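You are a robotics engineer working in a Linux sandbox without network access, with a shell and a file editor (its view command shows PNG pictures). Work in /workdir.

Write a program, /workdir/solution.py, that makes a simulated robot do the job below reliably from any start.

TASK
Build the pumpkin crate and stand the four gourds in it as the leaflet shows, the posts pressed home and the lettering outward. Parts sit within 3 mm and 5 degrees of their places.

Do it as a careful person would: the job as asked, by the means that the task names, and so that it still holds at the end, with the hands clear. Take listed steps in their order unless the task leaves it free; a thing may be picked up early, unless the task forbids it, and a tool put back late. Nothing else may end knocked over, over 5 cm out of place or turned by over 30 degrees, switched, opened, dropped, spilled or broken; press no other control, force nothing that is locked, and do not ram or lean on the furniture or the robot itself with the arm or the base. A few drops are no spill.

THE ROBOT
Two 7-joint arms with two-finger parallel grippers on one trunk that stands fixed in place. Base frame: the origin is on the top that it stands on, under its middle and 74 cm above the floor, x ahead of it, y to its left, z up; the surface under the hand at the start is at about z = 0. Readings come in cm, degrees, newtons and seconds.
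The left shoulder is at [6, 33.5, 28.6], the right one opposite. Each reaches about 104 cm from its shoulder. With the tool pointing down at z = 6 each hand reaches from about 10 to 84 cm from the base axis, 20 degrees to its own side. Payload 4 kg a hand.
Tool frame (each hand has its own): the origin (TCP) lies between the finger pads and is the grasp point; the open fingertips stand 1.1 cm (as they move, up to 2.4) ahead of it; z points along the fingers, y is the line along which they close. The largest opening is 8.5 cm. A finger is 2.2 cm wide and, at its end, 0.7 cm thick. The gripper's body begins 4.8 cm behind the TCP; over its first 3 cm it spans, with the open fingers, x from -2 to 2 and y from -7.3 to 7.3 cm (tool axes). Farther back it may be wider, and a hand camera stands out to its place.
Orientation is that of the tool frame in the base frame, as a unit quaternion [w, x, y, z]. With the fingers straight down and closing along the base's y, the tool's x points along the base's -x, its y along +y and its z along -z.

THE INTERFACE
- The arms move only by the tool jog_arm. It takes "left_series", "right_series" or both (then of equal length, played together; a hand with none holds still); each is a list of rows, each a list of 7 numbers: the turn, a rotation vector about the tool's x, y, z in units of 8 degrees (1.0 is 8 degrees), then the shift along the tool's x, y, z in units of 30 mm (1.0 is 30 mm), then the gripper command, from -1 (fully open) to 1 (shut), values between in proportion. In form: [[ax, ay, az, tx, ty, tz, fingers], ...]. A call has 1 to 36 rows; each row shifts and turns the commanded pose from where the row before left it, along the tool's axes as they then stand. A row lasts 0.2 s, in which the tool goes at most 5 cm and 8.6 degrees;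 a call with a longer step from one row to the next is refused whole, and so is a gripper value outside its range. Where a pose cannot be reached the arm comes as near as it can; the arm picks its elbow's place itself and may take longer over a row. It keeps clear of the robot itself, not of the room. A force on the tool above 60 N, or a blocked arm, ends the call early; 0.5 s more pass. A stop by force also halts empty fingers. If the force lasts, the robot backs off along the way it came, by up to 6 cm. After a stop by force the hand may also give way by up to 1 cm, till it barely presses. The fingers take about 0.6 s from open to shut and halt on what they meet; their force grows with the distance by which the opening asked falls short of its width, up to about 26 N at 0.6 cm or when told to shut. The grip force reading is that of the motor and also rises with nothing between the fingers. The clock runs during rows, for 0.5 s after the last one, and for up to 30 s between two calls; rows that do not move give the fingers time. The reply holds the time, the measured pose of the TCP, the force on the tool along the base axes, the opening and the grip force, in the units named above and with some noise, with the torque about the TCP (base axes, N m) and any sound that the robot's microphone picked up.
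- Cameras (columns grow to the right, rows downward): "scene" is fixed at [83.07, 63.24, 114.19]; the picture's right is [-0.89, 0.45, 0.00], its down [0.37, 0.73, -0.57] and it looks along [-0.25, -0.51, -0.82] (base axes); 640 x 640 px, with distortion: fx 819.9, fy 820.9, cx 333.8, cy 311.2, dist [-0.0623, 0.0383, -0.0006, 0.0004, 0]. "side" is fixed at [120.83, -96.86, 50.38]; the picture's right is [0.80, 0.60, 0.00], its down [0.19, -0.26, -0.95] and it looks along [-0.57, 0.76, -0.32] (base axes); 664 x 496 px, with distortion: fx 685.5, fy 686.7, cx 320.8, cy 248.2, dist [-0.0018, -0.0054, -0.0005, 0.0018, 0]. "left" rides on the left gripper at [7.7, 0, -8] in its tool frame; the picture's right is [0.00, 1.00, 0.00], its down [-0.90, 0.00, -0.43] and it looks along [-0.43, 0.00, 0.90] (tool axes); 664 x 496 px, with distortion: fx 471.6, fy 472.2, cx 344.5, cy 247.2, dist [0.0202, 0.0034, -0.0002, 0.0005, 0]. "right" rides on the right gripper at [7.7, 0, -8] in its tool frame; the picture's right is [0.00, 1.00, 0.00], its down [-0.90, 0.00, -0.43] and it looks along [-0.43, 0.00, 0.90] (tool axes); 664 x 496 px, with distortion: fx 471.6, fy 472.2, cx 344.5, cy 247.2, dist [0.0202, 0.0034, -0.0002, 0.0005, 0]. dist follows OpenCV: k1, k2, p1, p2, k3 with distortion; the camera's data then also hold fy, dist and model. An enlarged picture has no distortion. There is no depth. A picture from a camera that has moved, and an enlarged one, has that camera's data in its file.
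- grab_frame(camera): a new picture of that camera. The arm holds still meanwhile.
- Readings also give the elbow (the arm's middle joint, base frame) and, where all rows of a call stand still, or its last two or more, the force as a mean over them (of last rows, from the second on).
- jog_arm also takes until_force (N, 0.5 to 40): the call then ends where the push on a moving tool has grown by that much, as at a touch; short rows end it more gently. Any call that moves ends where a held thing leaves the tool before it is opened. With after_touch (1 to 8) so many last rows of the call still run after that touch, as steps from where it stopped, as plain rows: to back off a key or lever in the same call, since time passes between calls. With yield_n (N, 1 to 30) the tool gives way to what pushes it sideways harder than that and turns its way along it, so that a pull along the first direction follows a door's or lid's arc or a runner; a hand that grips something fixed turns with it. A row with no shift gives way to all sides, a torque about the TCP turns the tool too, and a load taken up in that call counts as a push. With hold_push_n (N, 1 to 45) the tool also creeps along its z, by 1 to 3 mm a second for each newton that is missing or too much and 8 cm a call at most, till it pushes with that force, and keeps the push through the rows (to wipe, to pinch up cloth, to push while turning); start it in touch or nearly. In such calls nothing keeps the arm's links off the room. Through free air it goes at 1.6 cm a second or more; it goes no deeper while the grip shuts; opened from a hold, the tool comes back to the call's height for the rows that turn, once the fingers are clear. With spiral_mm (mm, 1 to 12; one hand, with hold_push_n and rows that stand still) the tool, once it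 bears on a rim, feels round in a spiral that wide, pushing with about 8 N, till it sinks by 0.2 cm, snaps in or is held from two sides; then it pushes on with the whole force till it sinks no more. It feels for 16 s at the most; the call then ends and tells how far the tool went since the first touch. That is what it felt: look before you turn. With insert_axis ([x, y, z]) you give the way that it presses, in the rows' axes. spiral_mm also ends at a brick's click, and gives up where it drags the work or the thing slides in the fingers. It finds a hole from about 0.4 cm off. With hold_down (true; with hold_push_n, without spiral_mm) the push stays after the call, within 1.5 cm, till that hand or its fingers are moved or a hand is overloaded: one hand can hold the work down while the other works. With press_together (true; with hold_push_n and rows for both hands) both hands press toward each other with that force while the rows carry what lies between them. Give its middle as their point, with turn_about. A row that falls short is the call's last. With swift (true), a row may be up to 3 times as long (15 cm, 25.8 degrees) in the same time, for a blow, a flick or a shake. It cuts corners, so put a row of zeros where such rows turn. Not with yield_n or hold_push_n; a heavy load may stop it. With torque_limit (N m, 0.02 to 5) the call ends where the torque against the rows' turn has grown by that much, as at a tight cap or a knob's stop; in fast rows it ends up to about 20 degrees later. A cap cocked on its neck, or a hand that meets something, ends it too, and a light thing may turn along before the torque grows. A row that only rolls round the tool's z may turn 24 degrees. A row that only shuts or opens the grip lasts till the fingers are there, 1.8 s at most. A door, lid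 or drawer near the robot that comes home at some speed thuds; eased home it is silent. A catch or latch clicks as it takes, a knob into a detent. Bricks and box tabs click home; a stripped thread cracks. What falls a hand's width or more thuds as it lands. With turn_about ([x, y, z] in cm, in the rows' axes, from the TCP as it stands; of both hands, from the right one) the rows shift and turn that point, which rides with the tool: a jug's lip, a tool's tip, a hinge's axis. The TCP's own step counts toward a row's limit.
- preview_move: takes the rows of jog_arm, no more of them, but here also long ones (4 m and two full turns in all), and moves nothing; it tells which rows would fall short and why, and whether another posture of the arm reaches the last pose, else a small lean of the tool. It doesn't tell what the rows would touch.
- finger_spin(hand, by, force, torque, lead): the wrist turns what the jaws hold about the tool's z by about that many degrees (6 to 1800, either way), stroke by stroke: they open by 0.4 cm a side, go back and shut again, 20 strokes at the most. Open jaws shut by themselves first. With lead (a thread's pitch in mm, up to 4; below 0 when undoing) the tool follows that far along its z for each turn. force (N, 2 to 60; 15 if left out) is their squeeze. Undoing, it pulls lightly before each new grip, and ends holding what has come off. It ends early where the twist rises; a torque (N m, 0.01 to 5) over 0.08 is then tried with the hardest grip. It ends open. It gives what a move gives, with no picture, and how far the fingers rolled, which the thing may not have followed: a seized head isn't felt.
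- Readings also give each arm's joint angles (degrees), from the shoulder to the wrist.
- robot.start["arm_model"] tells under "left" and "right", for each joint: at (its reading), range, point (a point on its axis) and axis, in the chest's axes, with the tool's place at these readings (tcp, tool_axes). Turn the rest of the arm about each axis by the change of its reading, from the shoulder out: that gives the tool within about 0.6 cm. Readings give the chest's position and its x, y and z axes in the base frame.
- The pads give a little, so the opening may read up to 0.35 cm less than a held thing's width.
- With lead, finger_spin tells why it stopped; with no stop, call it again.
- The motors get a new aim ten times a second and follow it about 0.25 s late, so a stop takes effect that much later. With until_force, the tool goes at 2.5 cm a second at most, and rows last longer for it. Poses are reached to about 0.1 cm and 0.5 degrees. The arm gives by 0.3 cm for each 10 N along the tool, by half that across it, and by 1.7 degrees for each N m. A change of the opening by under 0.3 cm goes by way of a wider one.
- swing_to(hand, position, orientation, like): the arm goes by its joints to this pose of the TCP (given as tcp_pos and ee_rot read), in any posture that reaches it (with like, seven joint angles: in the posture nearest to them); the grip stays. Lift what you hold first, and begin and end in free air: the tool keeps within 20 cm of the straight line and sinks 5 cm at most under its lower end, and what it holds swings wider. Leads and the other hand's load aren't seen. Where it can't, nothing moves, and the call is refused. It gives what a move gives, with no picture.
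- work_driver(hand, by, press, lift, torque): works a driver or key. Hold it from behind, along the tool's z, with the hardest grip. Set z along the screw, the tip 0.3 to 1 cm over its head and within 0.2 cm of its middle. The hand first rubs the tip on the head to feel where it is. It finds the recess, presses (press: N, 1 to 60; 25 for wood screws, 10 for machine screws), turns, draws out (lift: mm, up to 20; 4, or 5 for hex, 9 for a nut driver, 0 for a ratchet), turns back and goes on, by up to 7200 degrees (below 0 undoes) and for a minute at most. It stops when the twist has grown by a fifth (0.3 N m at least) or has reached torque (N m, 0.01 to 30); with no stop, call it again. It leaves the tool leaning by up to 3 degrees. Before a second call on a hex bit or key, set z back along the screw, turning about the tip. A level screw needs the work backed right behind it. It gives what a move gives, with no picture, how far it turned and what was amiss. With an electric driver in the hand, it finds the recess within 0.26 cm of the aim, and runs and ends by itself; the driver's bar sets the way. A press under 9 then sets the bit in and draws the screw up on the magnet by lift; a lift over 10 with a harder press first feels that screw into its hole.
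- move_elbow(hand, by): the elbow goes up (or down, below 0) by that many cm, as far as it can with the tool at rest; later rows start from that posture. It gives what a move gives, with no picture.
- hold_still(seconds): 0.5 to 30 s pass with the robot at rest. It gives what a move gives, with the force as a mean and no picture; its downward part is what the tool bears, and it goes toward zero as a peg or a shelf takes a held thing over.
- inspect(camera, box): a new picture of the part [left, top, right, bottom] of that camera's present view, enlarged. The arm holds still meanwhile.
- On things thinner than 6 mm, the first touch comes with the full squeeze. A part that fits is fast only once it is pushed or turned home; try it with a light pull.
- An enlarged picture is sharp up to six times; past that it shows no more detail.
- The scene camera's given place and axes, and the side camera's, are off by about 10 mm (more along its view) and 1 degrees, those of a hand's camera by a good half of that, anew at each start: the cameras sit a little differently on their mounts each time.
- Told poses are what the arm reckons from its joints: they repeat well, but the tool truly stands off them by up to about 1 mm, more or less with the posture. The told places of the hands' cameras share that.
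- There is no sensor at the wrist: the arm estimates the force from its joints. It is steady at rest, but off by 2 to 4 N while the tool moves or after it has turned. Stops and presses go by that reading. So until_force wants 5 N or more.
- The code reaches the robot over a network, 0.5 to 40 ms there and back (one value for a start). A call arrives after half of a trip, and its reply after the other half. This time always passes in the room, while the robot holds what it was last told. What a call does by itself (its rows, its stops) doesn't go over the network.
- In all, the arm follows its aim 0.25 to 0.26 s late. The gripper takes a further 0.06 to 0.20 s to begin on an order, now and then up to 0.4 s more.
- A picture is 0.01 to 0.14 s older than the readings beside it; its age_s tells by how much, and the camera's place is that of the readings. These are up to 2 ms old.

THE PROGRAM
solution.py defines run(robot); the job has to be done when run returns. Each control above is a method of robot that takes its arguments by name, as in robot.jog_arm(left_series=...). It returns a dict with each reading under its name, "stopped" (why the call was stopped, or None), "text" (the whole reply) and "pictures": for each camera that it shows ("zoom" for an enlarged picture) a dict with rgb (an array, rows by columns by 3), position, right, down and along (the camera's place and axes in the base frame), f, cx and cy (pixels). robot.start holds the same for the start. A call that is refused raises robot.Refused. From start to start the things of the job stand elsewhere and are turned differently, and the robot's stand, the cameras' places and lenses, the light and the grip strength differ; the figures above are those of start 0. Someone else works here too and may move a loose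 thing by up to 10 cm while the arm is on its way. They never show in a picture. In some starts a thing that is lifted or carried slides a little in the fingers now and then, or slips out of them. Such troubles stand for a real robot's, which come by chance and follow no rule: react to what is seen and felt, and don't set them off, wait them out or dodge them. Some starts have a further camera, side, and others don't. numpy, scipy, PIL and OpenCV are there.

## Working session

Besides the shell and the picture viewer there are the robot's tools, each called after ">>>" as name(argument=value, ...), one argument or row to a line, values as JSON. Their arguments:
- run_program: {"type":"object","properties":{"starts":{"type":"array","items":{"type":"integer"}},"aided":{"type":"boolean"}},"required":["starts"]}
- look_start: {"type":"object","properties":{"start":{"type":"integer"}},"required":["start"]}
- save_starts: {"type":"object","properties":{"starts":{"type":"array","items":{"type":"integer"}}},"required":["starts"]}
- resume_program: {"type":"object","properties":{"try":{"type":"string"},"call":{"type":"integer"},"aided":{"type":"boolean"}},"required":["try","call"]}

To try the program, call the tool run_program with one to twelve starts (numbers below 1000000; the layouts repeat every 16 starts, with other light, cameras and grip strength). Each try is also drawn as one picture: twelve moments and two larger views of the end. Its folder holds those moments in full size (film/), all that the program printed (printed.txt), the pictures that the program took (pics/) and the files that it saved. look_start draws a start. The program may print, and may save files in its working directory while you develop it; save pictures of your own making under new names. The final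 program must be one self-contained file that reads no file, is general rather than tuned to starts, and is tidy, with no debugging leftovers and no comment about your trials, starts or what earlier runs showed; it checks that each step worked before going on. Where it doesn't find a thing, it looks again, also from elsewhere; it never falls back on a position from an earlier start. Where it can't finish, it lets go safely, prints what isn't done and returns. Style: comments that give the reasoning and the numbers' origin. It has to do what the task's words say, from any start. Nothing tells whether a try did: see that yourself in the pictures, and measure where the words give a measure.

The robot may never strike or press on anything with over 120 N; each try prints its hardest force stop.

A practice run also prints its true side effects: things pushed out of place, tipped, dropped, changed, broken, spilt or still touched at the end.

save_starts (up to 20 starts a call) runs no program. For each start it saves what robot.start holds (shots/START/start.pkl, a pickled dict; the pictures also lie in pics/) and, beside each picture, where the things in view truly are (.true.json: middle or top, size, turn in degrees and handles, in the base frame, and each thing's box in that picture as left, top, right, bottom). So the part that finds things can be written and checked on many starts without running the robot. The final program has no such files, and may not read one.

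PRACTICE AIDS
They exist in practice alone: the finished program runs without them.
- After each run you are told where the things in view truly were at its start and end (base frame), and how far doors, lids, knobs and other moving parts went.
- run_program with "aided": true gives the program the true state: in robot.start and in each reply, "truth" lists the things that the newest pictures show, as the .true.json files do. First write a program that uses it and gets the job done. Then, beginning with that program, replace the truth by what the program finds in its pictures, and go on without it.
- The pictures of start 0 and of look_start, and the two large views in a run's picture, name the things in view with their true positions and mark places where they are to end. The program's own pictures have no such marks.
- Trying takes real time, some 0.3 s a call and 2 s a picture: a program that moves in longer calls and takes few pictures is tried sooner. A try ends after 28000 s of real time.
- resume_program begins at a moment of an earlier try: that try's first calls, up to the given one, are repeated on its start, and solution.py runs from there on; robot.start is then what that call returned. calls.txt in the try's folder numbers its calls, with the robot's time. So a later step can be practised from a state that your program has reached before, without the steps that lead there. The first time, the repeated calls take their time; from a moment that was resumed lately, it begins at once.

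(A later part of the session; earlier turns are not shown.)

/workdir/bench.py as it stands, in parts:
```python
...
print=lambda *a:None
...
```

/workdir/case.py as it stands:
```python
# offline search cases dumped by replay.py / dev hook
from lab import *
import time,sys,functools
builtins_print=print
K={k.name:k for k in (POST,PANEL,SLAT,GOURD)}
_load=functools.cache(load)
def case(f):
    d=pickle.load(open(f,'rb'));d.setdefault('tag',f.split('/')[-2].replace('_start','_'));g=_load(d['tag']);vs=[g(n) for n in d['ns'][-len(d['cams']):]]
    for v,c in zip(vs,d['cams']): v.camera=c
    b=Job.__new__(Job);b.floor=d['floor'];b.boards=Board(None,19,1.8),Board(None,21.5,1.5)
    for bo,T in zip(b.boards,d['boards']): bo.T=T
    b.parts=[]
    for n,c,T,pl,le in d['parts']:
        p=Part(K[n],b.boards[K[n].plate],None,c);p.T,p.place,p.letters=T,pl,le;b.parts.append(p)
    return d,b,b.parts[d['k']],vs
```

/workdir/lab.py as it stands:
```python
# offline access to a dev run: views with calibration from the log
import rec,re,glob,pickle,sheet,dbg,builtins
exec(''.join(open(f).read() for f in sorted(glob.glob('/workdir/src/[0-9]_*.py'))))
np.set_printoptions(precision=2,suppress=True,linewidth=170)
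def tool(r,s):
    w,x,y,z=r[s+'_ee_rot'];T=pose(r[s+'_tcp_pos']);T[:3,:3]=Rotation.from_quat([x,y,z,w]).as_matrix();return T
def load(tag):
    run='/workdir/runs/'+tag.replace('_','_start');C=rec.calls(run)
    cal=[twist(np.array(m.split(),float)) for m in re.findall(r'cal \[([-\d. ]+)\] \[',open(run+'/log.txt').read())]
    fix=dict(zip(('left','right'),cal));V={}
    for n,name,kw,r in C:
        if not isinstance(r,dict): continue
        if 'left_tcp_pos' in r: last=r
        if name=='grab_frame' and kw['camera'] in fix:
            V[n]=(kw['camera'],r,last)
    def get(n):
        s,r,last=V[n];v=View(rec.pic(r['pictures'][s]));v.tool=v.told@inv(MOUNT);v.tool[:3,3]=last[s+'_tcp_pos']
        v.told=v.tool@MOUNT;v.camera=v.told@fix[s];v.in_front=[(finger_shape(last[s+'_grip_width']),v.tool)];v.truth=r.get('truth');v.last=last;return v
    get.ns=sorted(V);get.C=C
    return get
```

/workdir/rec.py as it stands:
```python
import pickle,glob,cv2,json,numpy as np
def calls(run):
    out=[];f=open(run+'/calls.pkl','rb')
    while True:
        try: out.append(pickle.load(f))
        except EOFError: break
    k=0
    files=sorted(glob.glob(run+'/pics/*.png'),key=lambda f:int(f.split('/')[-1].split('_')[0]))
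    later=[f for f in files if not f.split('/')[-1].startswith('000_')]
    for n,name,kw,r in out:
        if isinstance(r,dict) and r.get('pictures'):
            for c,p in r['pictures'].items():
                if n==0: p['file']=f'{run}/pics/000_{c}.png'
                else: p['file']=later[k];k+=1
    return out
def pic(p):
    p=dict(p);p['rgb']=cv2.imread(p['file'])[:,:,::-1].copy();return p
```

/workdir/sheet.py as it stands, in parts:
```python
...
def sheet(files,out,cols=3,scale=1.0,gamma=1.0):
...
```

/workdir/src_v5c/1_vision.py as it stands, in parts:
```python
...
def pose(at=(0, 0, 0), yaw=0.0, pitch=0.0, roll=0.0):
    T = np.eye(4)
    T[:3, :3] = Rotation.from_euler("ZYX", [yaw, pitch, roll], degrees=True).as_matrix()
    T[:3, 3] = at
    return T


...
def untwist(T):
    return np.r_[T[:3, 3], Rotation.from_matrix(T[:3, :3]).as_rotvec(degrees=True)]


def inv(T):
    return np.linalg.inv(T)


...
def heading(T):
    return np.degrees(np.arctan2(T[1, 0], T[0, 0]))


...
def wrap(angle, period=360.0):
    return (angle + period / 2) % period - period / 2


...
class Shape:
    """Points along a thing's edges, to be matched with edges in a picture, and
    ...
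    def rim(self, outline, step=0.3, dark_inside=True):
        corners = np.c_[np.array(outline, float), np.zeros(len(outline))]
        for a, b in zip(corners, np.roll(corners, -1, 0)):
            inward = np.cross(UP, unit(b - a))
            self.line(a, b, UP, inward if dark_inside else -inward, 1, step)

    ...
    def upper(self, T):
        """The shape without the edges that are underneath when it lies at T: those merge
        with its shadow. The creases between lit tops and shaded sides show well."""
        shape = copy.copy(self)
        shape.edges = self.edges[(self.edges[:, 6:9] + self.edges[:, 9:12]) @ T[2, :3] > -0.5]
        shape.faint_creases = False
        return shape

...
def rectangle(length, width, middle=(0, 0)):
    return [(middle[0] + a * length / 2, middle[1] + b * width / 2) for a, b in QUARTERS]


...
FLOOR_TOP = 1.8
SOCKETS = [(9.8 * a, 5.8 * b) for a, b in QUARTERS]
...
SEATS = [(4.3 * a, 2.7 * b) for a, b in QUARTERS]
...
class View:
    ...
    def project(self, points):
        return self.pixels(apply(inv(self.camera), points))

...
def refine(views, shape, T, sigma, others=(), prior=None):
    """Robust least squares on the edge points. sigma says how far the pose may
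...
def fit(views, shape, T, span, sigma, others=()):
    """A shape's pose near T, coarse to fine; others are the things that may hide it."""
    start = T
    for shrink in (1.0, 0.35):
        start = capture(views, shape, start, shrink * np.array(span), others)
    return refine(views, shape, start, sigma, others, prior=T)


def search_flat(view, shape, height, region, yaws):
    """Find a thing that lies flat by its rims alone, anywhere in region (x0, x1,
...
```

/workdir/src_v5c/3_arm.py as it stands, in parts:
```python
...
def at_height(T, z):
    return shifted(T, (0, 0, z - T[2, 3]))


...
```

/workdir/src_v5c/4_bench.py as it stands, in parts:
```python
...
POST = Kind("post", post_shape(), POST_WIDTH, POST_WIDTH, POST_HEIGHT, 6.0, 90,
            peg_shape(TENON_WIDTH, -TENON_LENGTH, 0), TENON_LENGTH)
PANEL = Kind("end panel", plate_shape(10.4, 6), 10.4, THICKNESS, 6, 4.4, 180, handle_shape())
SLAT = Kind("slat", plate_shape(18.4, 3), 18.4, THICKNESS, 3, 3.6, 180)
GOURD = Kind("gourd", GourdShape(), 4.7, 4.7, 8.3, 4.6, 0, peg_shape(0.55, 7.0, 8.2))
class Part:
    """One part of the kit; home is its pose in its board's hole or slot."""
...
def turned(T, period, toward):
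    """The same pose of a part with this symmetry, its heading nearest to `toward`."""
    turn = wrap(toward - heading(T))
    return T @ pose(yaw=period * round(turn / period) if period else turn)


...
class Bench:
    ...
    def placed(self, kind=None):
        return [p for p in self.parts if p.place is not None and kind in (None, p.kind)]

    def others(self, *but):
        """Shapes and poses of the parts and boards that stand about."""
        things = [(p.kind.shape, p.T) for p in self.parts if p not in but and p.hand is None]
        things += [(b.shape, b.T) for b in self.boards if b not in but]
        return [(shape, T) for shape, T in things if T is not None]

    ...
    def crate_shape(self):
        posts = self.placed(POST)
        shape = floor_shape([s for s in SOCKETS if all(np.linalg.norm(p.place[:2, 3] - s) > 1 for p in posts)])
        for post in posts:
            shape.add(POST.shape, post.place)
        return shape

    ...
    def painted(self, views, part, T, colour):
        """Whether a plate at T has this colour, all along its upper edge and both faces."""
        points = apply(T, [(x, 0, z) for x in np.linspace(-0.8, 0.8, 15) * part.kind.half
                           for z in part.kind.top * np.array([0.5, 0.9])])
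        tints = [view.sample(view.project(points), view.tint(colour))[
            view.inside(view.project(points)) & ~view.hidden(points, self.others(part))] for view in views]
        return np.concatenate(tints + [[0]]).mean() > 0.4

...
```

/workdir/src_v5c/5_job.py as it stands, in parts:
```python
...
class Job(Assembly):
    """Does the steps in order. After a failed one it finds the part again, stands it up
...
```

View /workdir/v/t.png

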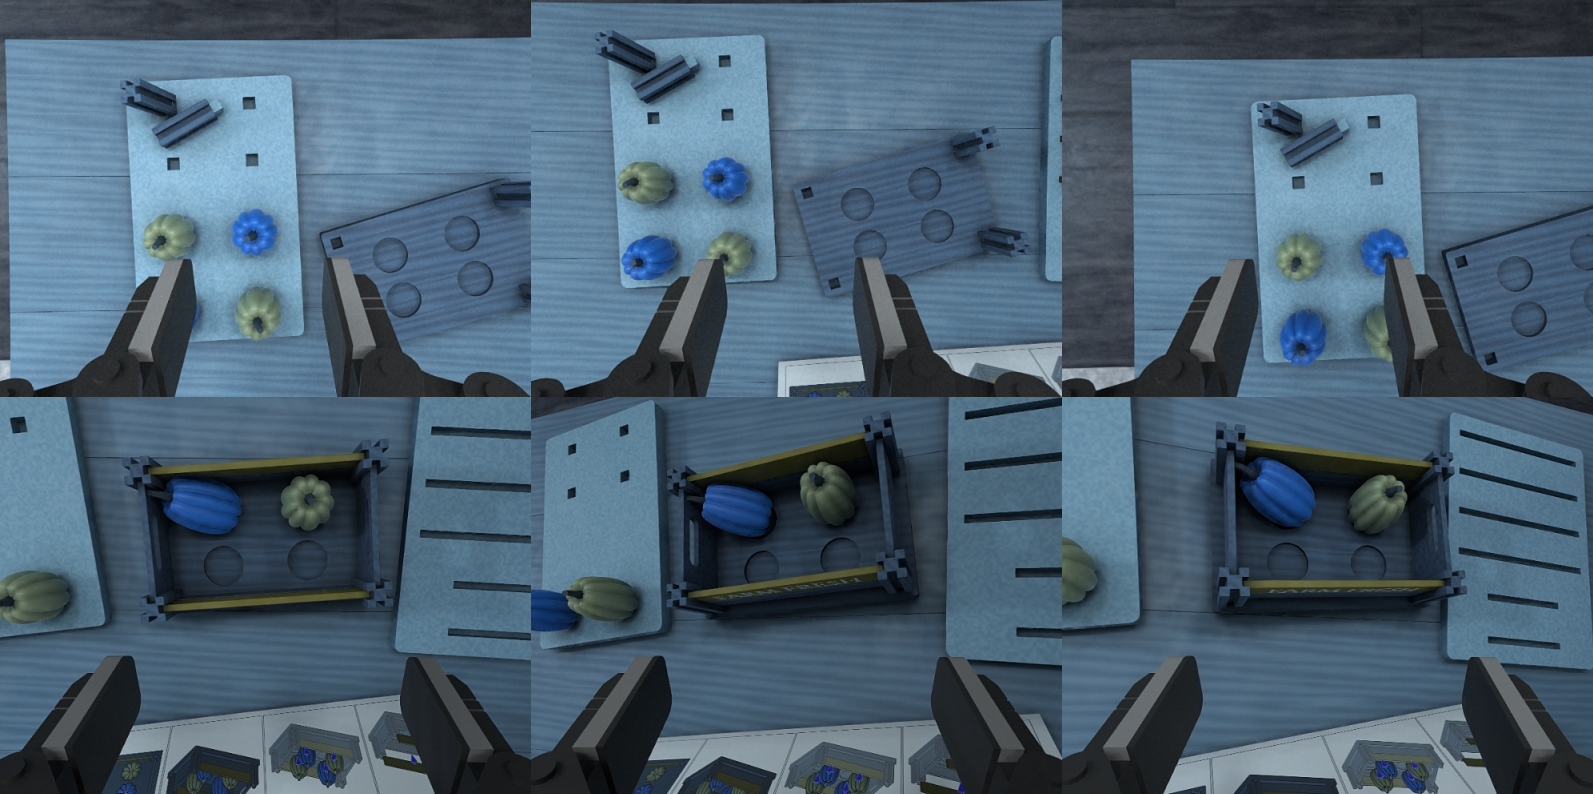

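```bash
cd /workdir && cat > t31.py <<'E'
from lab import *
for n,name,kw,r in load('022_121').C:
    if (610<=n<=622 or 638<=n<=653) and isinstance(r,dict) and 'left_grip_width' in r: print(n,name,r['left_tcp_pos'],r['left_grip_width'],r['left_contact_force'],r.get('stopped'),r.get('heard'))
E
python t31.py; cat bench.py; cat t26.py; sed -n 420,460p runs/022_start121/log.txt | grep -v swing | cut -c1-200; ls runs | tail -30 | tr '\n' ' '
```

```text
610 swing_to [51.97, 48.0, 32.04] 8.53 [-0.7, -2.2, -0.8] None None
611 swing_to [51.69, 2.12, 26.97] 8.48 [1.4, -2.2, -2.1] None None
613 jog_arm [51.71, 2.16, 27.03] 8.53 [1.3, -1.9, -2.5] None None
614 jog_arm [51.66, 2.15, 11.02] 8.53 [-0.7, -0.8, 0.9] None None
615 jog_arm [51.6, 2.17, 6.51] 8.53 [1.7, -0.3, 0.3] None None
616 jog_arm [51.69, 2.11, 6.54] 8.53 [0.0, 0.1, 0.6] None None
617 jog_arm [51.69, 2.11, 4.03] 8.53 [0.4, 0.7, -0.4] None None
618 jog_arm [51.65, 2.08, 4.16] 5.73 [1.0, -2.0, 3.4] None None
619 jog_arm [51.65, 2.08, 4.16] 5.73 [0.9, -2.0, 3.3] None None
620 jog_arm [51.67, 2.15, 4.01] 7.2 [0.6, -0.4, 0.0] None None
621 jog_arm [51.7, 2.11, 11.01] 7.2 [-0.2, -1.4, 0.8] None None
622 jog_arm [51.73, 2.15, 22.01] 7.2 [-0.1, -1.2, 0.2] None None
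638 swing_to [51.94, 48.06, 31.99] 8.48 [-0.4, 1.9, -0.4] None None
639 swing_to [53.28, 6.39, 26.97] 8.48 [0.4, -1.5, 0.7] None None
641 jog_arm [53.29, 6.41, 26.96] 6.29 [0.7, -1.7, 0.5] None None
642 jog_arm [53.24, 6.36, 13.63] 6.29 [-3.4, 3.8, -0.8] None None
643 jog_arm [52.2, 4.69, 9.54] 6.29 [-2.9, 3.4, 0.8] None None
644 jog_arm [52.19, 4.82, 9.58] 6.29 [-2.1, 3.9, -0.5] None None
645 jog_arm [51.64, 3.9, 7.27] 6.29 [2.3, 0.3, -0.9] None None
646 jog_arm [51.74, 3.93, 7.48] 4.48 [3.0, -0.1, 5.2] None None
647 jog_arm [51.7, 3.89, 9.18] 0.6 [1.4, 0.0, -1.4] None pop
648 jog_arm [51.58, 3.77, 26.92] 0.6 [0.7, -2.3, -0.2] None None
649 swing_to [50.64, 39.69, 26.99] 0.6 [2.3, -3.5, -0.7] None None
651 jog_arm [50.64, 39.61, 16.67] 0.6 [-2.1, 0.6, 0.6] stopped in row 23 (left hand): the force on the tool changed by as much as was asked; the commanded pose now lies on the row's line, as far along as the tool got None
652 jog_arm [50.64, 39.61, 16.65] 6.59 [-1.8, 0.3, -0.2] None None
653 jog_arm [50.1, 42.01, 23.21] 6.59 [-1.7, 0.2, 1.3] None None
# python bench.py [files]: run the wooden finder on recorded searches, with the truth where there is one
from case import *
import glob,multiprocessing as mp,os
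print=lambda *a:None
def truth_of(b,part,vs):
    kind=part.kind;T=[t for v in vs for t in (v.truth or []) if kind.name in t['name'] and 'board' not in t['name']]
    oth=[apply(p.T,p.kind.middle) for p in b.parts if p is not part and p.kind is kind]
    T=[t for t in T if min(np.linalg.norm(np.array(t['centre'])-o) for o in oth)>1.3]
    return T[0] if T else None
def one(f):
    try: d,b,part,vs=case(f)
    except Exception as e: return f+' ERR '+str(e)
    if d['fn']!='find_wooden': return None
    kind=part.kind;rel=Relief(b.surroundings(part),.3);t=time.time();tr=truth_of(b,part,vs)
    r=b.find_wooden(part,vs,d['x'],rel);c=apply(r.T,kind.middle)
    nv=sum(v.inside(v.project(np.array(tr['centre'],float)),20) for v in vs) if tr else -1
    miss=np.linalg.norm(c-tr['centre']) if tr else np.linalg.norm(c-apply(d['found'][0],kind.middle))
    return f"{f[-25:]:25s} {str(part):10s} views {nv}/{len(vs)} {'T' if tr else '?'} miss {miss:5.1f} tilt {slant(r.T[:3,2]):3.0f} {r.share:.2f} {r.count:4d} {time.time()-t:3.0f}s"
if __name__=='__main__':
    with mp.Pool(2,maxtasksperchild=6) as p:
        for s in p.imap(one,sys.argv[1:]):
            if s: builtins.print(s,flush=True)
import glob,re
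rows=[]
for run in sorted(glob.glob('/workdir/runs/0[01][0-9]_*')):
    try: L=open(run+'/log.txt').read().split('\n')
    except: continue
    on=False
    for i,l in enumerate(L):
        if 'GOURD' in l: on=True;k=0
        if on and ' lower ' in l:
            k+=1
            if k==2:
                v=re.search(r'lower \[([-\d. ]+)\]',l).group(1).split()
                nxt=[x for x in L[i+1:i+3] if 'fit gourd' in x]
                f=re.search(r'\[([-\d. ]+)\] ([\d.]+) (\d+)',nxt[0].split('gourd')[1]) if nxt else None
                rows.append((float(v[2]),run.split('/')[-1],f and f.group(1).split()[:2],f and f.group(2)))
rows.sort()
print(len(rows))
for r in rows[:4]+rows[-14:]: print(r)
import numpy as np
d=np.array([np.hypot(*map(float,r[2])) for r in rows if r[2]]);print(np.percentile(d,[50,90,97,100]))
[609]    crate [ 0.03 -0.05  0.  ] 0.79 1828
[609]    TRUTH miss [ 1.36 -1.01 -1.9 ] tilt 54
[609]    LOCATE orange gourd [46.62 -3.96 15.7 ] at [51.59  2.11  3.4 ] tilt 105 0.45 76
[609]    evidence [(np.float64(0.23), np.float64(-0.26)), (np.float64(0.23), np.float64(0.26))]
[610]    ways 1.6 38 [8.46 8.66 8.74]
[610]    TAKE [-0.68  0.01  3.48] lean 75 6.757873147258799 tool [51.68  2.15  4.08] [-100.   -0.    0.    0.]
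[616]     align 1 0.055 [ 0.03 -0.02  0.04  0.25  0.06 -0.02]
[617]    at [ 0.03 -0.02  0.05  0.25  0.06 -0.02] [ 0.4  0.7 -0.4] None
[618]    grip 5.73 [ 1.  -2.   3.4]
[618] Setback: the fingers closed to 5.73 cm on the orange gourd
[628]    board [52.52 24.69  1.8   0.    0.    6.97] 0.93 134
[637]    crate [ 0.68  0.53 -6.49] 0.44 875
[637]    TRUTH miss [-0.4  -0.59  0.85] tilt 70
[637]    LOCATE orange gourd [51.59  2.11  3.4 ] at [50.91  2.23  4.71] tilt 44 0.42 76
[637]    evidence [(np.float64(0.5), np.float64(0.72)), (np.float64(0.52), np.float64(-0.72))]
[638]    ways 1.6 32 [0.83 1.12 1.19]
[638]    TAKE [-0.45 -0.16  6.52] lean 20 4.7 tool [51.69  3.9   7.27] [-99.43  -9.81 -23.01   0.  ]
[644]     align 1 0.086 [-0.01  0.08 -0.03 -0.02 -0.32 -0.08]
[645]    at [ 0.    0.05  0.01 -0.02 -0.32 -0.08] [ 2.3  0.3 -0.9] None
[646]    grip 4.48 [ 3.  -0.1  5.2]
[646]    off [-0.04  0.01  0.21 -0.05  0.01  0.7 ]
[651]    ASIDE [50.77 39.02  9.97] 0.1 9.965291861305754 0.6 [-2.1  0.6  0.6]
014_start3 015_start4 015_start5 015_start6 015_start7 016_start4 016_start5 016_start6 016_start7 017_start7 018_start4 019_start100 019_start101 019_start102 019_start103 019_start104 019_start105 019_start106 019_start107 020_start100 020_start102 020_start109 021_start120 021_start121 021_start122 021_start123 022_start121 022_start123 022_start124 022_start126 
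```

```bash
cd /workdir && sed -n 349,362p runs/022_start126/log.txt | cut -c1-200; cat > t31.py <<'E'
from lab import *
g=load('022_126')
for n,name,kw,r in g.C:
    if (486<=n<=499) and isinstance(r,dict) and 'left_grip_width' in r: print(n,name,r['left_tcp_pos'],r['left_grip_width'],r['left_contact_force'],r.get('stopped'),r.get('heard'))
ns=[n for n in g.ns if 476<n<486][:1]+[n for n in g.ns if 500<n<527][:2]
print(ns)
sheet.sheet([g(n).rgb[...,::-1].astype(np.uint8) for n in ns],'v/t.png',3,0.8)
E
python t31.py
```

```text
[485]    TRUTH miss [-1.14  0.09 -0.1 ] tilt 90
[485]    LOCATE post [52.42 46.05  1.11] at [51.56 46.09  1.  ] tilt 90 0.78 623
[485]    evidence [(np.float64(0.17), np.float64(0.0)), (np.float64(0.73), np.float64(-0.0))]
[486]     swing left [52. 48. 32.] [  0.  -0. -10.   0.] [0.09 0.02] [-19.6, 17.2, 1.2, 84.2, -4.1, 69.3, 21.8] [17.6  37.71 68.8 ] None
[486]    ways 1.6 8 [1.35 1.75 1.88]
[486]    TAKE [-0.   -1.39  4.63] lean 85 2.2 tool [50.33 46.09  2.39] [-179.86   -0.      5.04    0.  ]
[487]     swing left [49.72 46.09 27.  ] [-179.86   -0.      5.04    0.  ] [0.05 0.38] [-15.4, 18.5, 3.4, 91.3, -2.9, 65.4, -160.2] [18.82 37.11 68.5 ] None
[493]     align 1 0.054 [ 0.04  0.    0.03  0.23  0.11 -0.1 ]
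[494]    at [ 0.03  0.   -0.    0.12  0.11 -0.1 ] [0.  0.2 1.9] None
[495]    grip 0.0 [-0.1  0.1  2.8]
[495] Setback: the fingers closed to 0.0 cm on the post
[500]     swing left [52. 48. 32.] [  0.  -0. -10.   0.] [0.07 0.32] [-20.8, 17.3, -0.3, 84.2, -3.8, 69.2, 21.4] [17.5  37.91 68.79] None
[503]     swing right [ 52. -48.  32.] [  0.  -0. -10.   0.] [0.02 0.25] [-20.4, 17.2, 0.2, 84.3, -3.9, 69.0, 21.8] [ 17.49 -37.78  68.78] None
[505]    board [54.22 29.43  1.8   0.    0.   -0.07] 0.89 451
486 swing_to [51.95, 48.0, 32.07] 8.52 [1.0, 0.4, -0.5] None None
487 swing_to [49.69, 46.12, 27.03] 8.52 [3.5, -3.1, 1.8] None None
489 jog_arm [49.69, 46.13, 27.02] 3.83 [3.3, -3.6, 1.6] None None
490 jog_arm [49.88, 46.1, 9.28] 3.8 [0.2, -0.2, -0.8] None None
491 jog_arm [49.88, 46.11, 9.32] 3.8 [-0.3, -0.2, -0.6] None None
492 jog_arm [50.24, 46.09, 4.84] 3.8 [0.3, -0.1, 1.0] None None
493 jog_arm [50.07, 46.09, 4.85] 3.8 [0.5, -0.5, 1.5] None None
494 jog_arm [50.3, 46.09, 2.39] 3.83 [0.0, 0.2, 1.9] None None
495 jog_arm [50.3, 46.1, 2.49] 0.0 [-0.1, 0.1, 2.8] None None
496 jog_arm [50.3, 46.1, 2.49] 0.0 [-0.1, 0.0, 2.9] None None
497 jog_arm [50.3, 46.06, 2.35] 4.08 [-0.3, 0.2, 1.2] None None
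498 jog_arm [49.77, 46.11, 9.3] 4.12 [-0.6, -0.5, -1.8] None None
499 jog_arm [49.69, 46.05, 22.0] 4.08 [-0.5, -0.2, -0.2] None None
[477, 505, 508]
```

View /workdir/v/t.png

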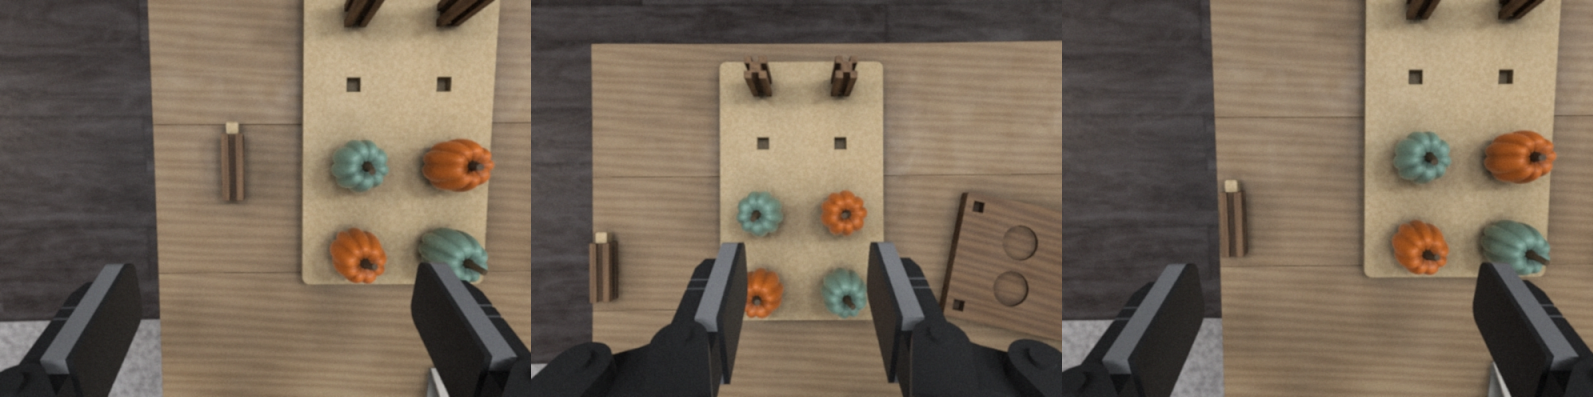

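```bash
cd /workdir && cat > t31.py <<'E'
from lab import *
import sys
g=load(sys.argv[1])
for n,name,kw,r in g.C:
    if int(sys.argv[2])<=n<=int(sys.argv[3]):
        if isinstance(r,str): print(n,name,np.round(kw.get('position',0),1),np.round(kw.get('like',0)),r[:260])
        elif name=='preview_move': print(n,name,r['text'][:200])
        elif 'left_grip_width' in r: print(n,name,r['left_tcp_pos'],r['left_joint angles'],r.get('stopped'))
E
python t31.py 022_126 535 550; echo;  python t31.py 022_123 129 137;echo;  python t31.py 022_126 578 586
```

```text
535 jog_arm [43.67, 52.63, 2.4] [-28.9, 38.5, 1.0, 115.4, -8.7, 21.8, -142.9] None
536 jog_arm [43.67, 52.65, 2.51] [-28.8, 38.4, 1.1, 115.4, -8.7, 21.9, -142.9] None
537 jog_arm [43.68, 52.65, 4.41] [-29.3, 35.9, 0.5, 114.8, -6.8, 24.9, -144.8] None
538 jog_arm [43.75, 52.7, 26.96] [-26.3, 14.9, 4.2, 96.5, -4.1, 64.3, -148.5] None
539 swing_to [53.9 45.3 27. ] [-46.  57.   0.  77. -64. 108. 140.] REFUSED it found no way there; nothing moved
540 preview_move left hand would fall short: row 6, 7, 8, 9, 10, 11, 12, 13 (row 6: joint 6, 7 at its end (1 is at the shoulder); short by 0.8 cm and 8.0 degrees; another posture of the arm reaches the last pose)
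541 swing_to [53.5 45.2 27. ] [-50.  50.   0.  95. -70.  97. 148.] REFUSED it found no way there; nothing moved
542 preview_move left hand would fall short: row 6, 7, 8, 9, 10, 11, 12, 13, 14 (row 6: joint 6, 7 at its end (1 is at the shoulder); short by 0.5 cm and 6.0 degrees; another posture of the arm reaches the last pose)
543 swing_to [54.2 45.4 27. ] [-42.  65.   0.  58. -60. 121. 133.] REFUSED it found no way there; nothing moved
544 preview_move left hand would fall short: row 6, 7, 8, 9, 10, 11, 12 (row 6: joint 6, 7 at its end (1 is at the shoulder); short by 1.2 cm and 11.0 degrees; another posture of the arm reaches the last pose)
545 swing_to [54.21, 46.01, 27.01] [-16.2, 27.7, -1.5, 76.8, 0.6, 75.6, 14.8] None
546 preview_move every row is in reach
547 jog_arm [54.22, 45.95, 8.95] [-16.0, 39.5, -1.2, 92.8, 0.9, 47.9, 14.5] None
548 jog_arm [54.26, 45.93, 5.52] [-15.9, 42.8, -1.1, 94.2, 0.9, 43.1, 14.4] None
549 jog_arm [54.25, 45.96, 2.87] [-15.8, 45.6, -0.9, 94.8, 1.0, 39.9, 14.4] None
550 jog_arm [54.25, 45.95, 2.83] [-15.8, 45.6, -0.9, 94.8, 1.0, 39.8, 14.4] None

129 jog_arm [61.54, 10.9, 2.44] [11.1, 54.7, -20.0, 78.4, 23.3, 45.6, 161.7] None
130 jog_arm [61.54, 10.89, 2.49] [11.1, 54.6, -20.0, 78.5, 23.4, 45.5, 161.7] None
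131 jog_arm [61.55, 10.84, 4.43] [10.8, 53.1, -20.8, 77.8, 22.9, 47.9, 162.0] None
132 jog_arm [61.56, 10.84, 26.96] [10.3, 40.2, -25.1, 58.8, 17.1, 78.9, 168.1] None
133 swing_to [51.01, 50.8, 27.02] [-54.1, 58.4, -2.4, 73.2, -59.5, 110.8, 138.6] None
134 preview_move every row is in reach
135 jog_arm [50.87, 50.93, 9.26] [-59.3, 78.7, -13.1, 66.5, -47.5, 98.9, 145.4] None
136 jog_arm [50.91, 50.94, 7.81] [-58.7, 80.4, -12.0, 65.2, -48.0, 99.2, 146.3] None
137 jog_arm [50.83, 51.02, 5.86] [-58.8, 82.8, -12.0, 63.4, -47.4, 99.0, 146.9] stopped in row 17 (left hand): the force on the tool changed by as much as was asked; the commanded pose now lies on the row's line, as far along as the tool got

578 jog_arm [55.69, 45.95, 4.88] [-13.4, 47.4, 1.3, 85.4, 0.2, 52.2, 13.6] None
579 jog_arm [55.47, 45.96, 2.36] [-13.4, 49.6, 1.3, 86.5, 0.2, 48.9, 13.5] None
580 jog_arm [55.57, 46.08, 2.51] [-13.6, 49.3, 1.3, 86.9, 0.1, 48.4, 13.7] None
581 jog_arm [55.5, 45.96, 4.32] [-13.5, 47.5, 1.2, 86.4, 0.1, 50.7, 13.7] None
582 jog_arm [55.43, 46.0, 26.94] [-13.5, 32.8, 1.4, 68.5, 0.3, 83.4, 14.0] None
583 swing_to [53.9, 45.49, 27.03] [-47.9, 57.4, -2.2, 76.2, -62.3, 107.7, 138.8] None
584 preview_move every row is in reach
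585 jog_arm [53.86, 45.44, 9.31] [-51.1, 77.4, -8.8, 69.8, -53.9, 97.7, 148.3] None
586 jog_arm [53.89, 45.49, 7.2] [-51.1, 80.1, -8.9, 68.0, -53.4, 97.3, 149.0] stopped in row 18 (left hand): the force on the tool changed by as much as was asked; the commanded pose now lies on the row's line, as far along as the tool got
```

```bash
cd /workdir && cat > t32.py <<'E'
from lab import *
import sys
def state(tag):
    g=load(tag);vs=[g(n) for n in g.ns[-4:]]
    P=np.array([v.tool[:3,3] for v in vs]);c=P.mean(0);d=(P[2]+P[3]-P[0]-P[1])
    b=Job.__new__(Job);b.floor=pose((c[0],c[1],1.8),np.degrees(np.arctan2(d[1],d[0])));b.boards=();b.parts=[]
    def add(k,place,col=None):
        p=Part(k,None,None,col);p.place=place;p.T=b.floor@place;b.parts.append(p)
    for s in sorted(SOCKETS): add(POST,pose((*s,0)))
    for w in (1,-1): add(PANEL,pose((w*9.8,0,0),90))
    for (col,z),w in itertools.product(((None,0),('teal',3)),(1,-1)): add(SLAT,pose((0,w*5.8,z)),col)
    for u,v in sorted(SEATS): add(GOURD,pose((u,v,-.4)),'green' if u*v>0 else 'orange')
    return b,vs
if __name__=='__main__':
  for tag in sys.argv[1:]:
    b,vs=state(tag);out=[]
    for p in b.parts:
        if p.kind is GOURD or (p.kind is SLAT and not p.colour): continue
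        f=refine(vs,p.kind.shape.upper(p.T),p.T,[.05,.05,.1,.3,.3,.3],b.others(p))
        out.append(f'{p.kind.name[:2]} {f.share:.2f}/{f.count:<3d}')
    print(tag,' '.join(out))
E
python t32.py 019_10{0,1,2,3,4,5,6,7} 020_10{0,2,9} 021_12{0,2} 022_12{1,3,4,6}
```

```text
019_100 po 0.17/89  po 0.14/61  po 0.23/120 po 0.14/67  en 0.07/17  en 0.74/134 sl 0.22/74  sl 0.10/31 
019_101 po 0.41/154 po 0.09/31  po 0.09/9   po 0.38/87  en 0.22/19  en 0.22/40  sl 0.37/127 sl 0.44/155
019_102 po 0.26/86  po 0.10/37  po 0.00/0   po 0.25/37  en 0.12/6   en 0.16/28  sl 0.21/70  sl 0.26/73 
019_103 po 0.16/35  po 0.09/11  po 0.19/81  po 0.13/41  en 0.26/43  en 0.18/17  sl 0.35/86  sl 0.27/98 
019_104 po 0.17/71  po 0.22/104 po 0.35/68  po 0.31/59  en 0.24/23  en 0.24/50  sl 0.42/125 sl 0.34/129
019_105 po 0.16/27  po 0.09/44  po 0.15/26  po 0.02/3   en 0.11/14  en 0.19/33  sl 0.13/44  sl 0.22/62 
019_106 po 0.18/51  po 0.05/17  po 0.00/0   po 0.18/42  en 0.11/10  en 0.17/33  sl 0.16/65  sl 0.19/56 
019_107 po 0.13/49  po 0.10/45  po 0.22/55  po 0.14/41  en 0.21/31  en 0.27/49  sl 0.21/79  sl 0.31/79 
020_100 po 0.02/7   po 0.00/0   po 0.23/43  po 0.28/96  en 0.39/73  en 0.07/9   sl 0.21/57  sl 0.21/79 
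020_102 po 0.02/8   po 0.86/25  po 0.15/27  po 0.24/65  en 0.17/30  en 0.14/15  sl 0.18/44  sl 0.20/71 
020_109 po 0.09/39  po 0.00/0   po 0.08/16  po 0.31/98  en 0.27/51  en 0.13/15  sl 0.21/51  sl 0.22/78 
021_120 po 0.91/161 po 0.79/209 po 0.93/164 po 0.90/322 en 0.84/114 en 0.66/82  sl 0.99/385 sl 1.00/199
021_122 po 0.90/196 po 0.93/291 po 0.91/162 po 0.92/317 en 0.83/105 en 0.87/132 sl 0.99/392 sl 1.00/211
022_121 po 0.92/257 po 0.90/241 po 0.90/252 po 0.93/317 en 0.90/154 en 0.85/125 sl 1.00/375 sl 0.54/116
022_123 po 0.96/247 po 0.93/349 po 0.95/230 po 0.91/362 en 0.88/126 en 0.87/128 sl 1.00/392 sl 0.97/225
022_124 po 0.89/175 po 0.81/224 po 0.90/182 po 0.81/246 en 0.83/121 en 0.82/116 sl 0.99/349 sl 0.99/191
022_126 po 0.85/232 po 0.86/221 po 0.92/204 po 0.87/268 en 0.81/131 en 0.75/102 sl 0.99/366 sl 1.00/210
```

```bash
cd /workdir && cat > t33.py <<'E'
from t32 import *
for tag in sys.argv[1:]:
    b,vs=state(tag);out=[];t=time.time() if 0 else 0
    for p in b.parts:
        if p.kind is GOURD or (p.kind is SLAT and not p.colour): continue
        f=fit(vs,p.kind.shape.upper(p.T),p.T,[0,0,1,0,0,0],[.1,.1,1,.3,1,.3],b.others(p))
        d=untwist(inv(p.T)@f.T)
        out.append(f'{p.kind.name[:2]} {f.share:.2f} {np.hypot(*d[:2]):.2f} {d[2]:+.2f}'+(f' {b.painted(vs,p,p.T,"teal")}' if p.colour else ''))
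    print(tag,'|'.join(out))
E
python t33.py 021_12{0,2} 022_12{1,3,4,6}
```

```text
021_120 po 0.91 0.10 -0.04|po 0.80 0.11 -0.00|po 0.94 0.05 -0.06|po 0.90 0.05 -0.03|en 0.84 0.06 -0.05|en 0.69 0.05 +0.07|sl 0.99 0.07 -0.08 True|sl 1.00 0.07 +0.18 True
021_122 po 0.93 0.13 -0.08|po 0.94 0.03 +0.05|po 0.91 0.04 -0.05|po 0.92 0.03 -0.00|en 0.84 0.06 -0.02|en 0.89 0.06 +0.08|sl 1.00 0.08 +0.04 True|sl 1.00 0.06 +0.16 True
022_121 po 0.93 0.10 -0.03|po 0.91 0.06 +0.02|po 0.90 0.04 +0.08|po 0.92 0.03 -0.01|en 0.90 0.07 +0.03|en 0.89 0.10 -0.04|sl 0.98 0.03 -0.05 True|sl 0.58 0.06 -0.41 False
022_123 po 0.96 0.06 +0.01|po 0.92 0.10 +0.00|po 0.94 0.08 -0.03|po 0.92 0.12 -0.00|en 0.85 0.09 -0.00|en 0.87 0.08 -0.02|sl 1.00 0.09 -0.07 True|sl 0.99 0.02 -0.11 True
022_124 po 0.90 0.00 -0.03|po 0.81 0.06 +0.03|po 0.90 0.02 -0.03|po 0.81 0.06 +0.04|en 0.83 0.05 +0.01|en 0.82 0.01 -0.03|sl 0.99 0.02 -0.06 True|sl 0.99 0.06 +0.15 True
022_126 po 0.85 0.10 -0.05|po 0.86 0.09 -0.02|po 0.92 0.05 +0.01|po 0.86 0.02 -0.02|en 0.83 0.04 +0.04|en 0.77 0.07 -0.02|sl 0.99 0.04 -0.03 True|sl 1.00 0.06 +0.17 True
```

```bash
cd /workdir && cat moved.py | head -30; for f in runs/0*/log.txt; do n=$(grep -c 'find crate' $f); [ $n -gt 2 ] && echo $f && grep -E 'find crate|POST|WALL|GOURD' $f | grep -B1 'find crate' | tail -n +3 | cut -c1-120; done; grep -l 'gourd moved' runs/*/log.txt | wc -l; grep -h 'not where it was' runs/*/log.txt | cut -d']' -f2 | sort | uniq -c
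```

```text
import rec,sys,numpy as np
for run in sys.argv[1:]:
    C=rec.calls(run);seen={}
    for n,name,kw,r in C:
        if not isinstance(r,dict): continue
        if 'left_tcp_pos' in r: last=r
        if r.get('pictures') and r.get('truth'):
            for t in r['truth']:
                if t['name'] in('resin gourd','crate floor','crate post board','slotted slat board'):
                    k=(t['name'],round(t['yaw']/25) if 'gourd' in t['name'] else 0)
                    c=np.array(t['centre'])
                    if k in seen and np.linalg.norm(seen[k][1]-c)>1 and c[2]<6.2 and c[2]!=5.6 and abs(c[2]-seen[k][1][2])<.1: print(run,k,seen[k],'->',n,c,last['time_s'])
                    seen[k]=(n,c)
runs/010_start11/log.txt
--
[170] WALL end panel None [-9.8 -0.   0. ]
[211]    find crate [ 54.01 -22.96   1.73  -0.67  -0.37 136.62] 0.16 100
[213]    find crate [ 61.78 -16.51   2.     0.09  -0.52  89.76] 0.16 66
[216]    find crate [ 61.51 -16.52   2.04  -0.2    0.13  89.03] 0.1 36
[228]    find crate [54.44 -2.71  1.61 -0.14 -0.37 26.13] 0.16 109
[230]    find crate [ 60.9  -16.09   2.03  -0.95  -0.11  89.68] 0.21 95
[233]    find crate [52.31 10.11  1.94  0.62  0.66 99.32] 0.18 91
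runs/010_start7/log.txt
--
[150] WALL end panel None [-9.8  0.   0. ]
[195]    find crate [ 57.31 -13.4    1.86   0.26  -0.54  57.25] 0.13 89
[207]    find crate [51.85  2.32  1.69  0.27 -0.17 91.81] 0.62 421
runs/012_start8/log.txt
[21]    find crate [ 47.7  -10.31   2.12  -0.28   0.18  96.5 ] 1.0 271
runs/015_start7/log.txt
--
[145] POST [-9.8 -5.8] 0
[160]    find crate [44.27 -1.37  1.85  0.16  0.14 57.14] 1.0 236
runs/019_start104/log.txt
[23]    find crate [48.28 -9.84  2.74 -0.26 -0.11 96.3 ] 0.99 269
30
      1     TROUBLE a end panel is not where it was [ 47.84 -23.16  22.5 
      1     TROUBLE a end panel is not where it was [ 47.87 -22.89  22.51
      1     TROUBLE a end panel is not where it was [ 48.08 -27.4   22.5 
      1     TROUBLE the crate is not where it was [41.67 -9.8  15.61
      1     TROUBLE the crate is not where it was [47.13 -0.09 14.41
      1     TROUBLE the crate is not where it was [51.98 -7.6  17.23
      2  Not done: a end panel is not where it was
      1  Not done: the crate is not where it was
      1  Setback: the orange gourd is not where it was
```

```bash
cd /workdir && cat > t34.py <<'E'
from case import *
import sys,glob
def outline():
    s=Shape();s.rim(rectangle(20.2,12.2));return s
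for f in sys.argv[1:]:
    d,b,part,vs=case(f)
    if part.kind is not GOURD: continue
    tr=[t for t in vs[0].truth if t['name']=='crate floor']
    if not tr: continue
    tr=tr[0];row=[]
    for v in vs[:1]:
        at=v.project(np.array(tr['centre'],float))
        if not v.inside(at,120): continue
        for shape,h in ((b.crate_shape(),FLOOR_TOP),(outline(),FLOOR_TOP+6)):
            T=search_flat(v,shape,h,(28,64,-24,24),np.arange(0,180,2));T=at_height(turned(T,180,heading(b.floor)),FLOOR_TOP)
            inside=[(p.kind.shape,T@p.place) for p in b.placed() if p.kind is not POST]
            fd=fit([v],b.crate_shape(),T,[.8,.8,0,0,0,3],[1,1,1,1,1,3],b.others(part,*b.placed())+inside)
            row.append(f"{np.linalg.norm(T[:2,3]-tr['centre'][:2]):5.1f} -> {np.linalg.norm(fd.T[:2,3]-tr['centre'][:2]):5.2f} {wrap(heading(fd.T)-tr['yaw'],180):5.1f} {fd.share:.2f} {fd.count:3d}")
    if row: builtins.print(f[5:],len(b.placed(GOURD)),' | '.join(row))
E
python t34.py runs/022_start121/case{609,637,701,735,779,811}.pkl runs/022_start123/case788.pkl $(ls runs/022_start126/case1[1-3]*.pkl) runs/022_start124/case*.pkl runs/021_start12{0,2}/case*.pkl runs/021_start121/case{673,775,1006}.pkl
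```

```text
022_start121/case609.pkl 1   7.5 ->  7.66 -83.0 0.17  75 |   1.1 ->  0.02   0.2 0.80 510
022_start121/case637.pkl 1   7.2 ->  7.13 -88.5 0.13  68 |   0.9 ->  0.06   0.7 0.78 355
022_start121/case701.pkl 1   7.5 ->  7.33 -84.7 0.20  99 |   3.7 ->  3.88   0.3 0.26 137
022_start121/case735.pkl 1   6.5 ->  6.62 -80.2 0.14  74 |   0.9 ->  0.05   0.6 0.79 450
022_start121/case779.pkl 1   9.5 ->  9.54  41.8 0.24 129 |   1.1 ->  0.06   0.6 0.80 324
022_start121/case811.pkl 1   7.3 ->  7.26 -87.9 0.11  65 |   0.9 ->  0.02   0.6 0.80 457
022_start123/case788.pkl 0   0.1 ->  0.07  -0.0 0.87 504 |   0.9 ->  0.07  -0.0 0.84 503
022_start126/case1136.pkl 1   7.1 ->  6.91  87.7 0.22  98 |   1.1 ->  0.04   0.2 0.72 403
022_start126/case1161.pkl 1   7.3 ->  7.22 -87.5 0.11  50 |   1.1 ->  0.77   2.6 0.32 204
022_start126/case1186.pkl 1   7.3 ->  7.74 -88.6 0.13  59 |   1.1 ->  0.01   0.2 0.72 432
022_start126/case1212.pkl 1   7.3 ->  7.45 -89.0 0.13  56 |   1.1 ->  0.02   0.2 0.73 443
021_start120/case745.pkl 2   6.7 ->  6.92   1.3 0.23 105 |   0.7 ->  0.15   0.0 0.71 362
021_start121/case673.pkl 1   7.4 ->  7.91 -87.0 0.18  81 |   0.8 ->  0.03   0.3 0.82 518
021_start121/case775.pkl 1   7.3 ->  7.36 -84.2 0.11  72 |   1.1 ->  0.04   0.3 0.81 504
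021_start121/case1006.pkl 1   7.5 ->  7.83 -83.0 0.14  85 |   1.1 ->  0.03   0.3 0.81 505
```

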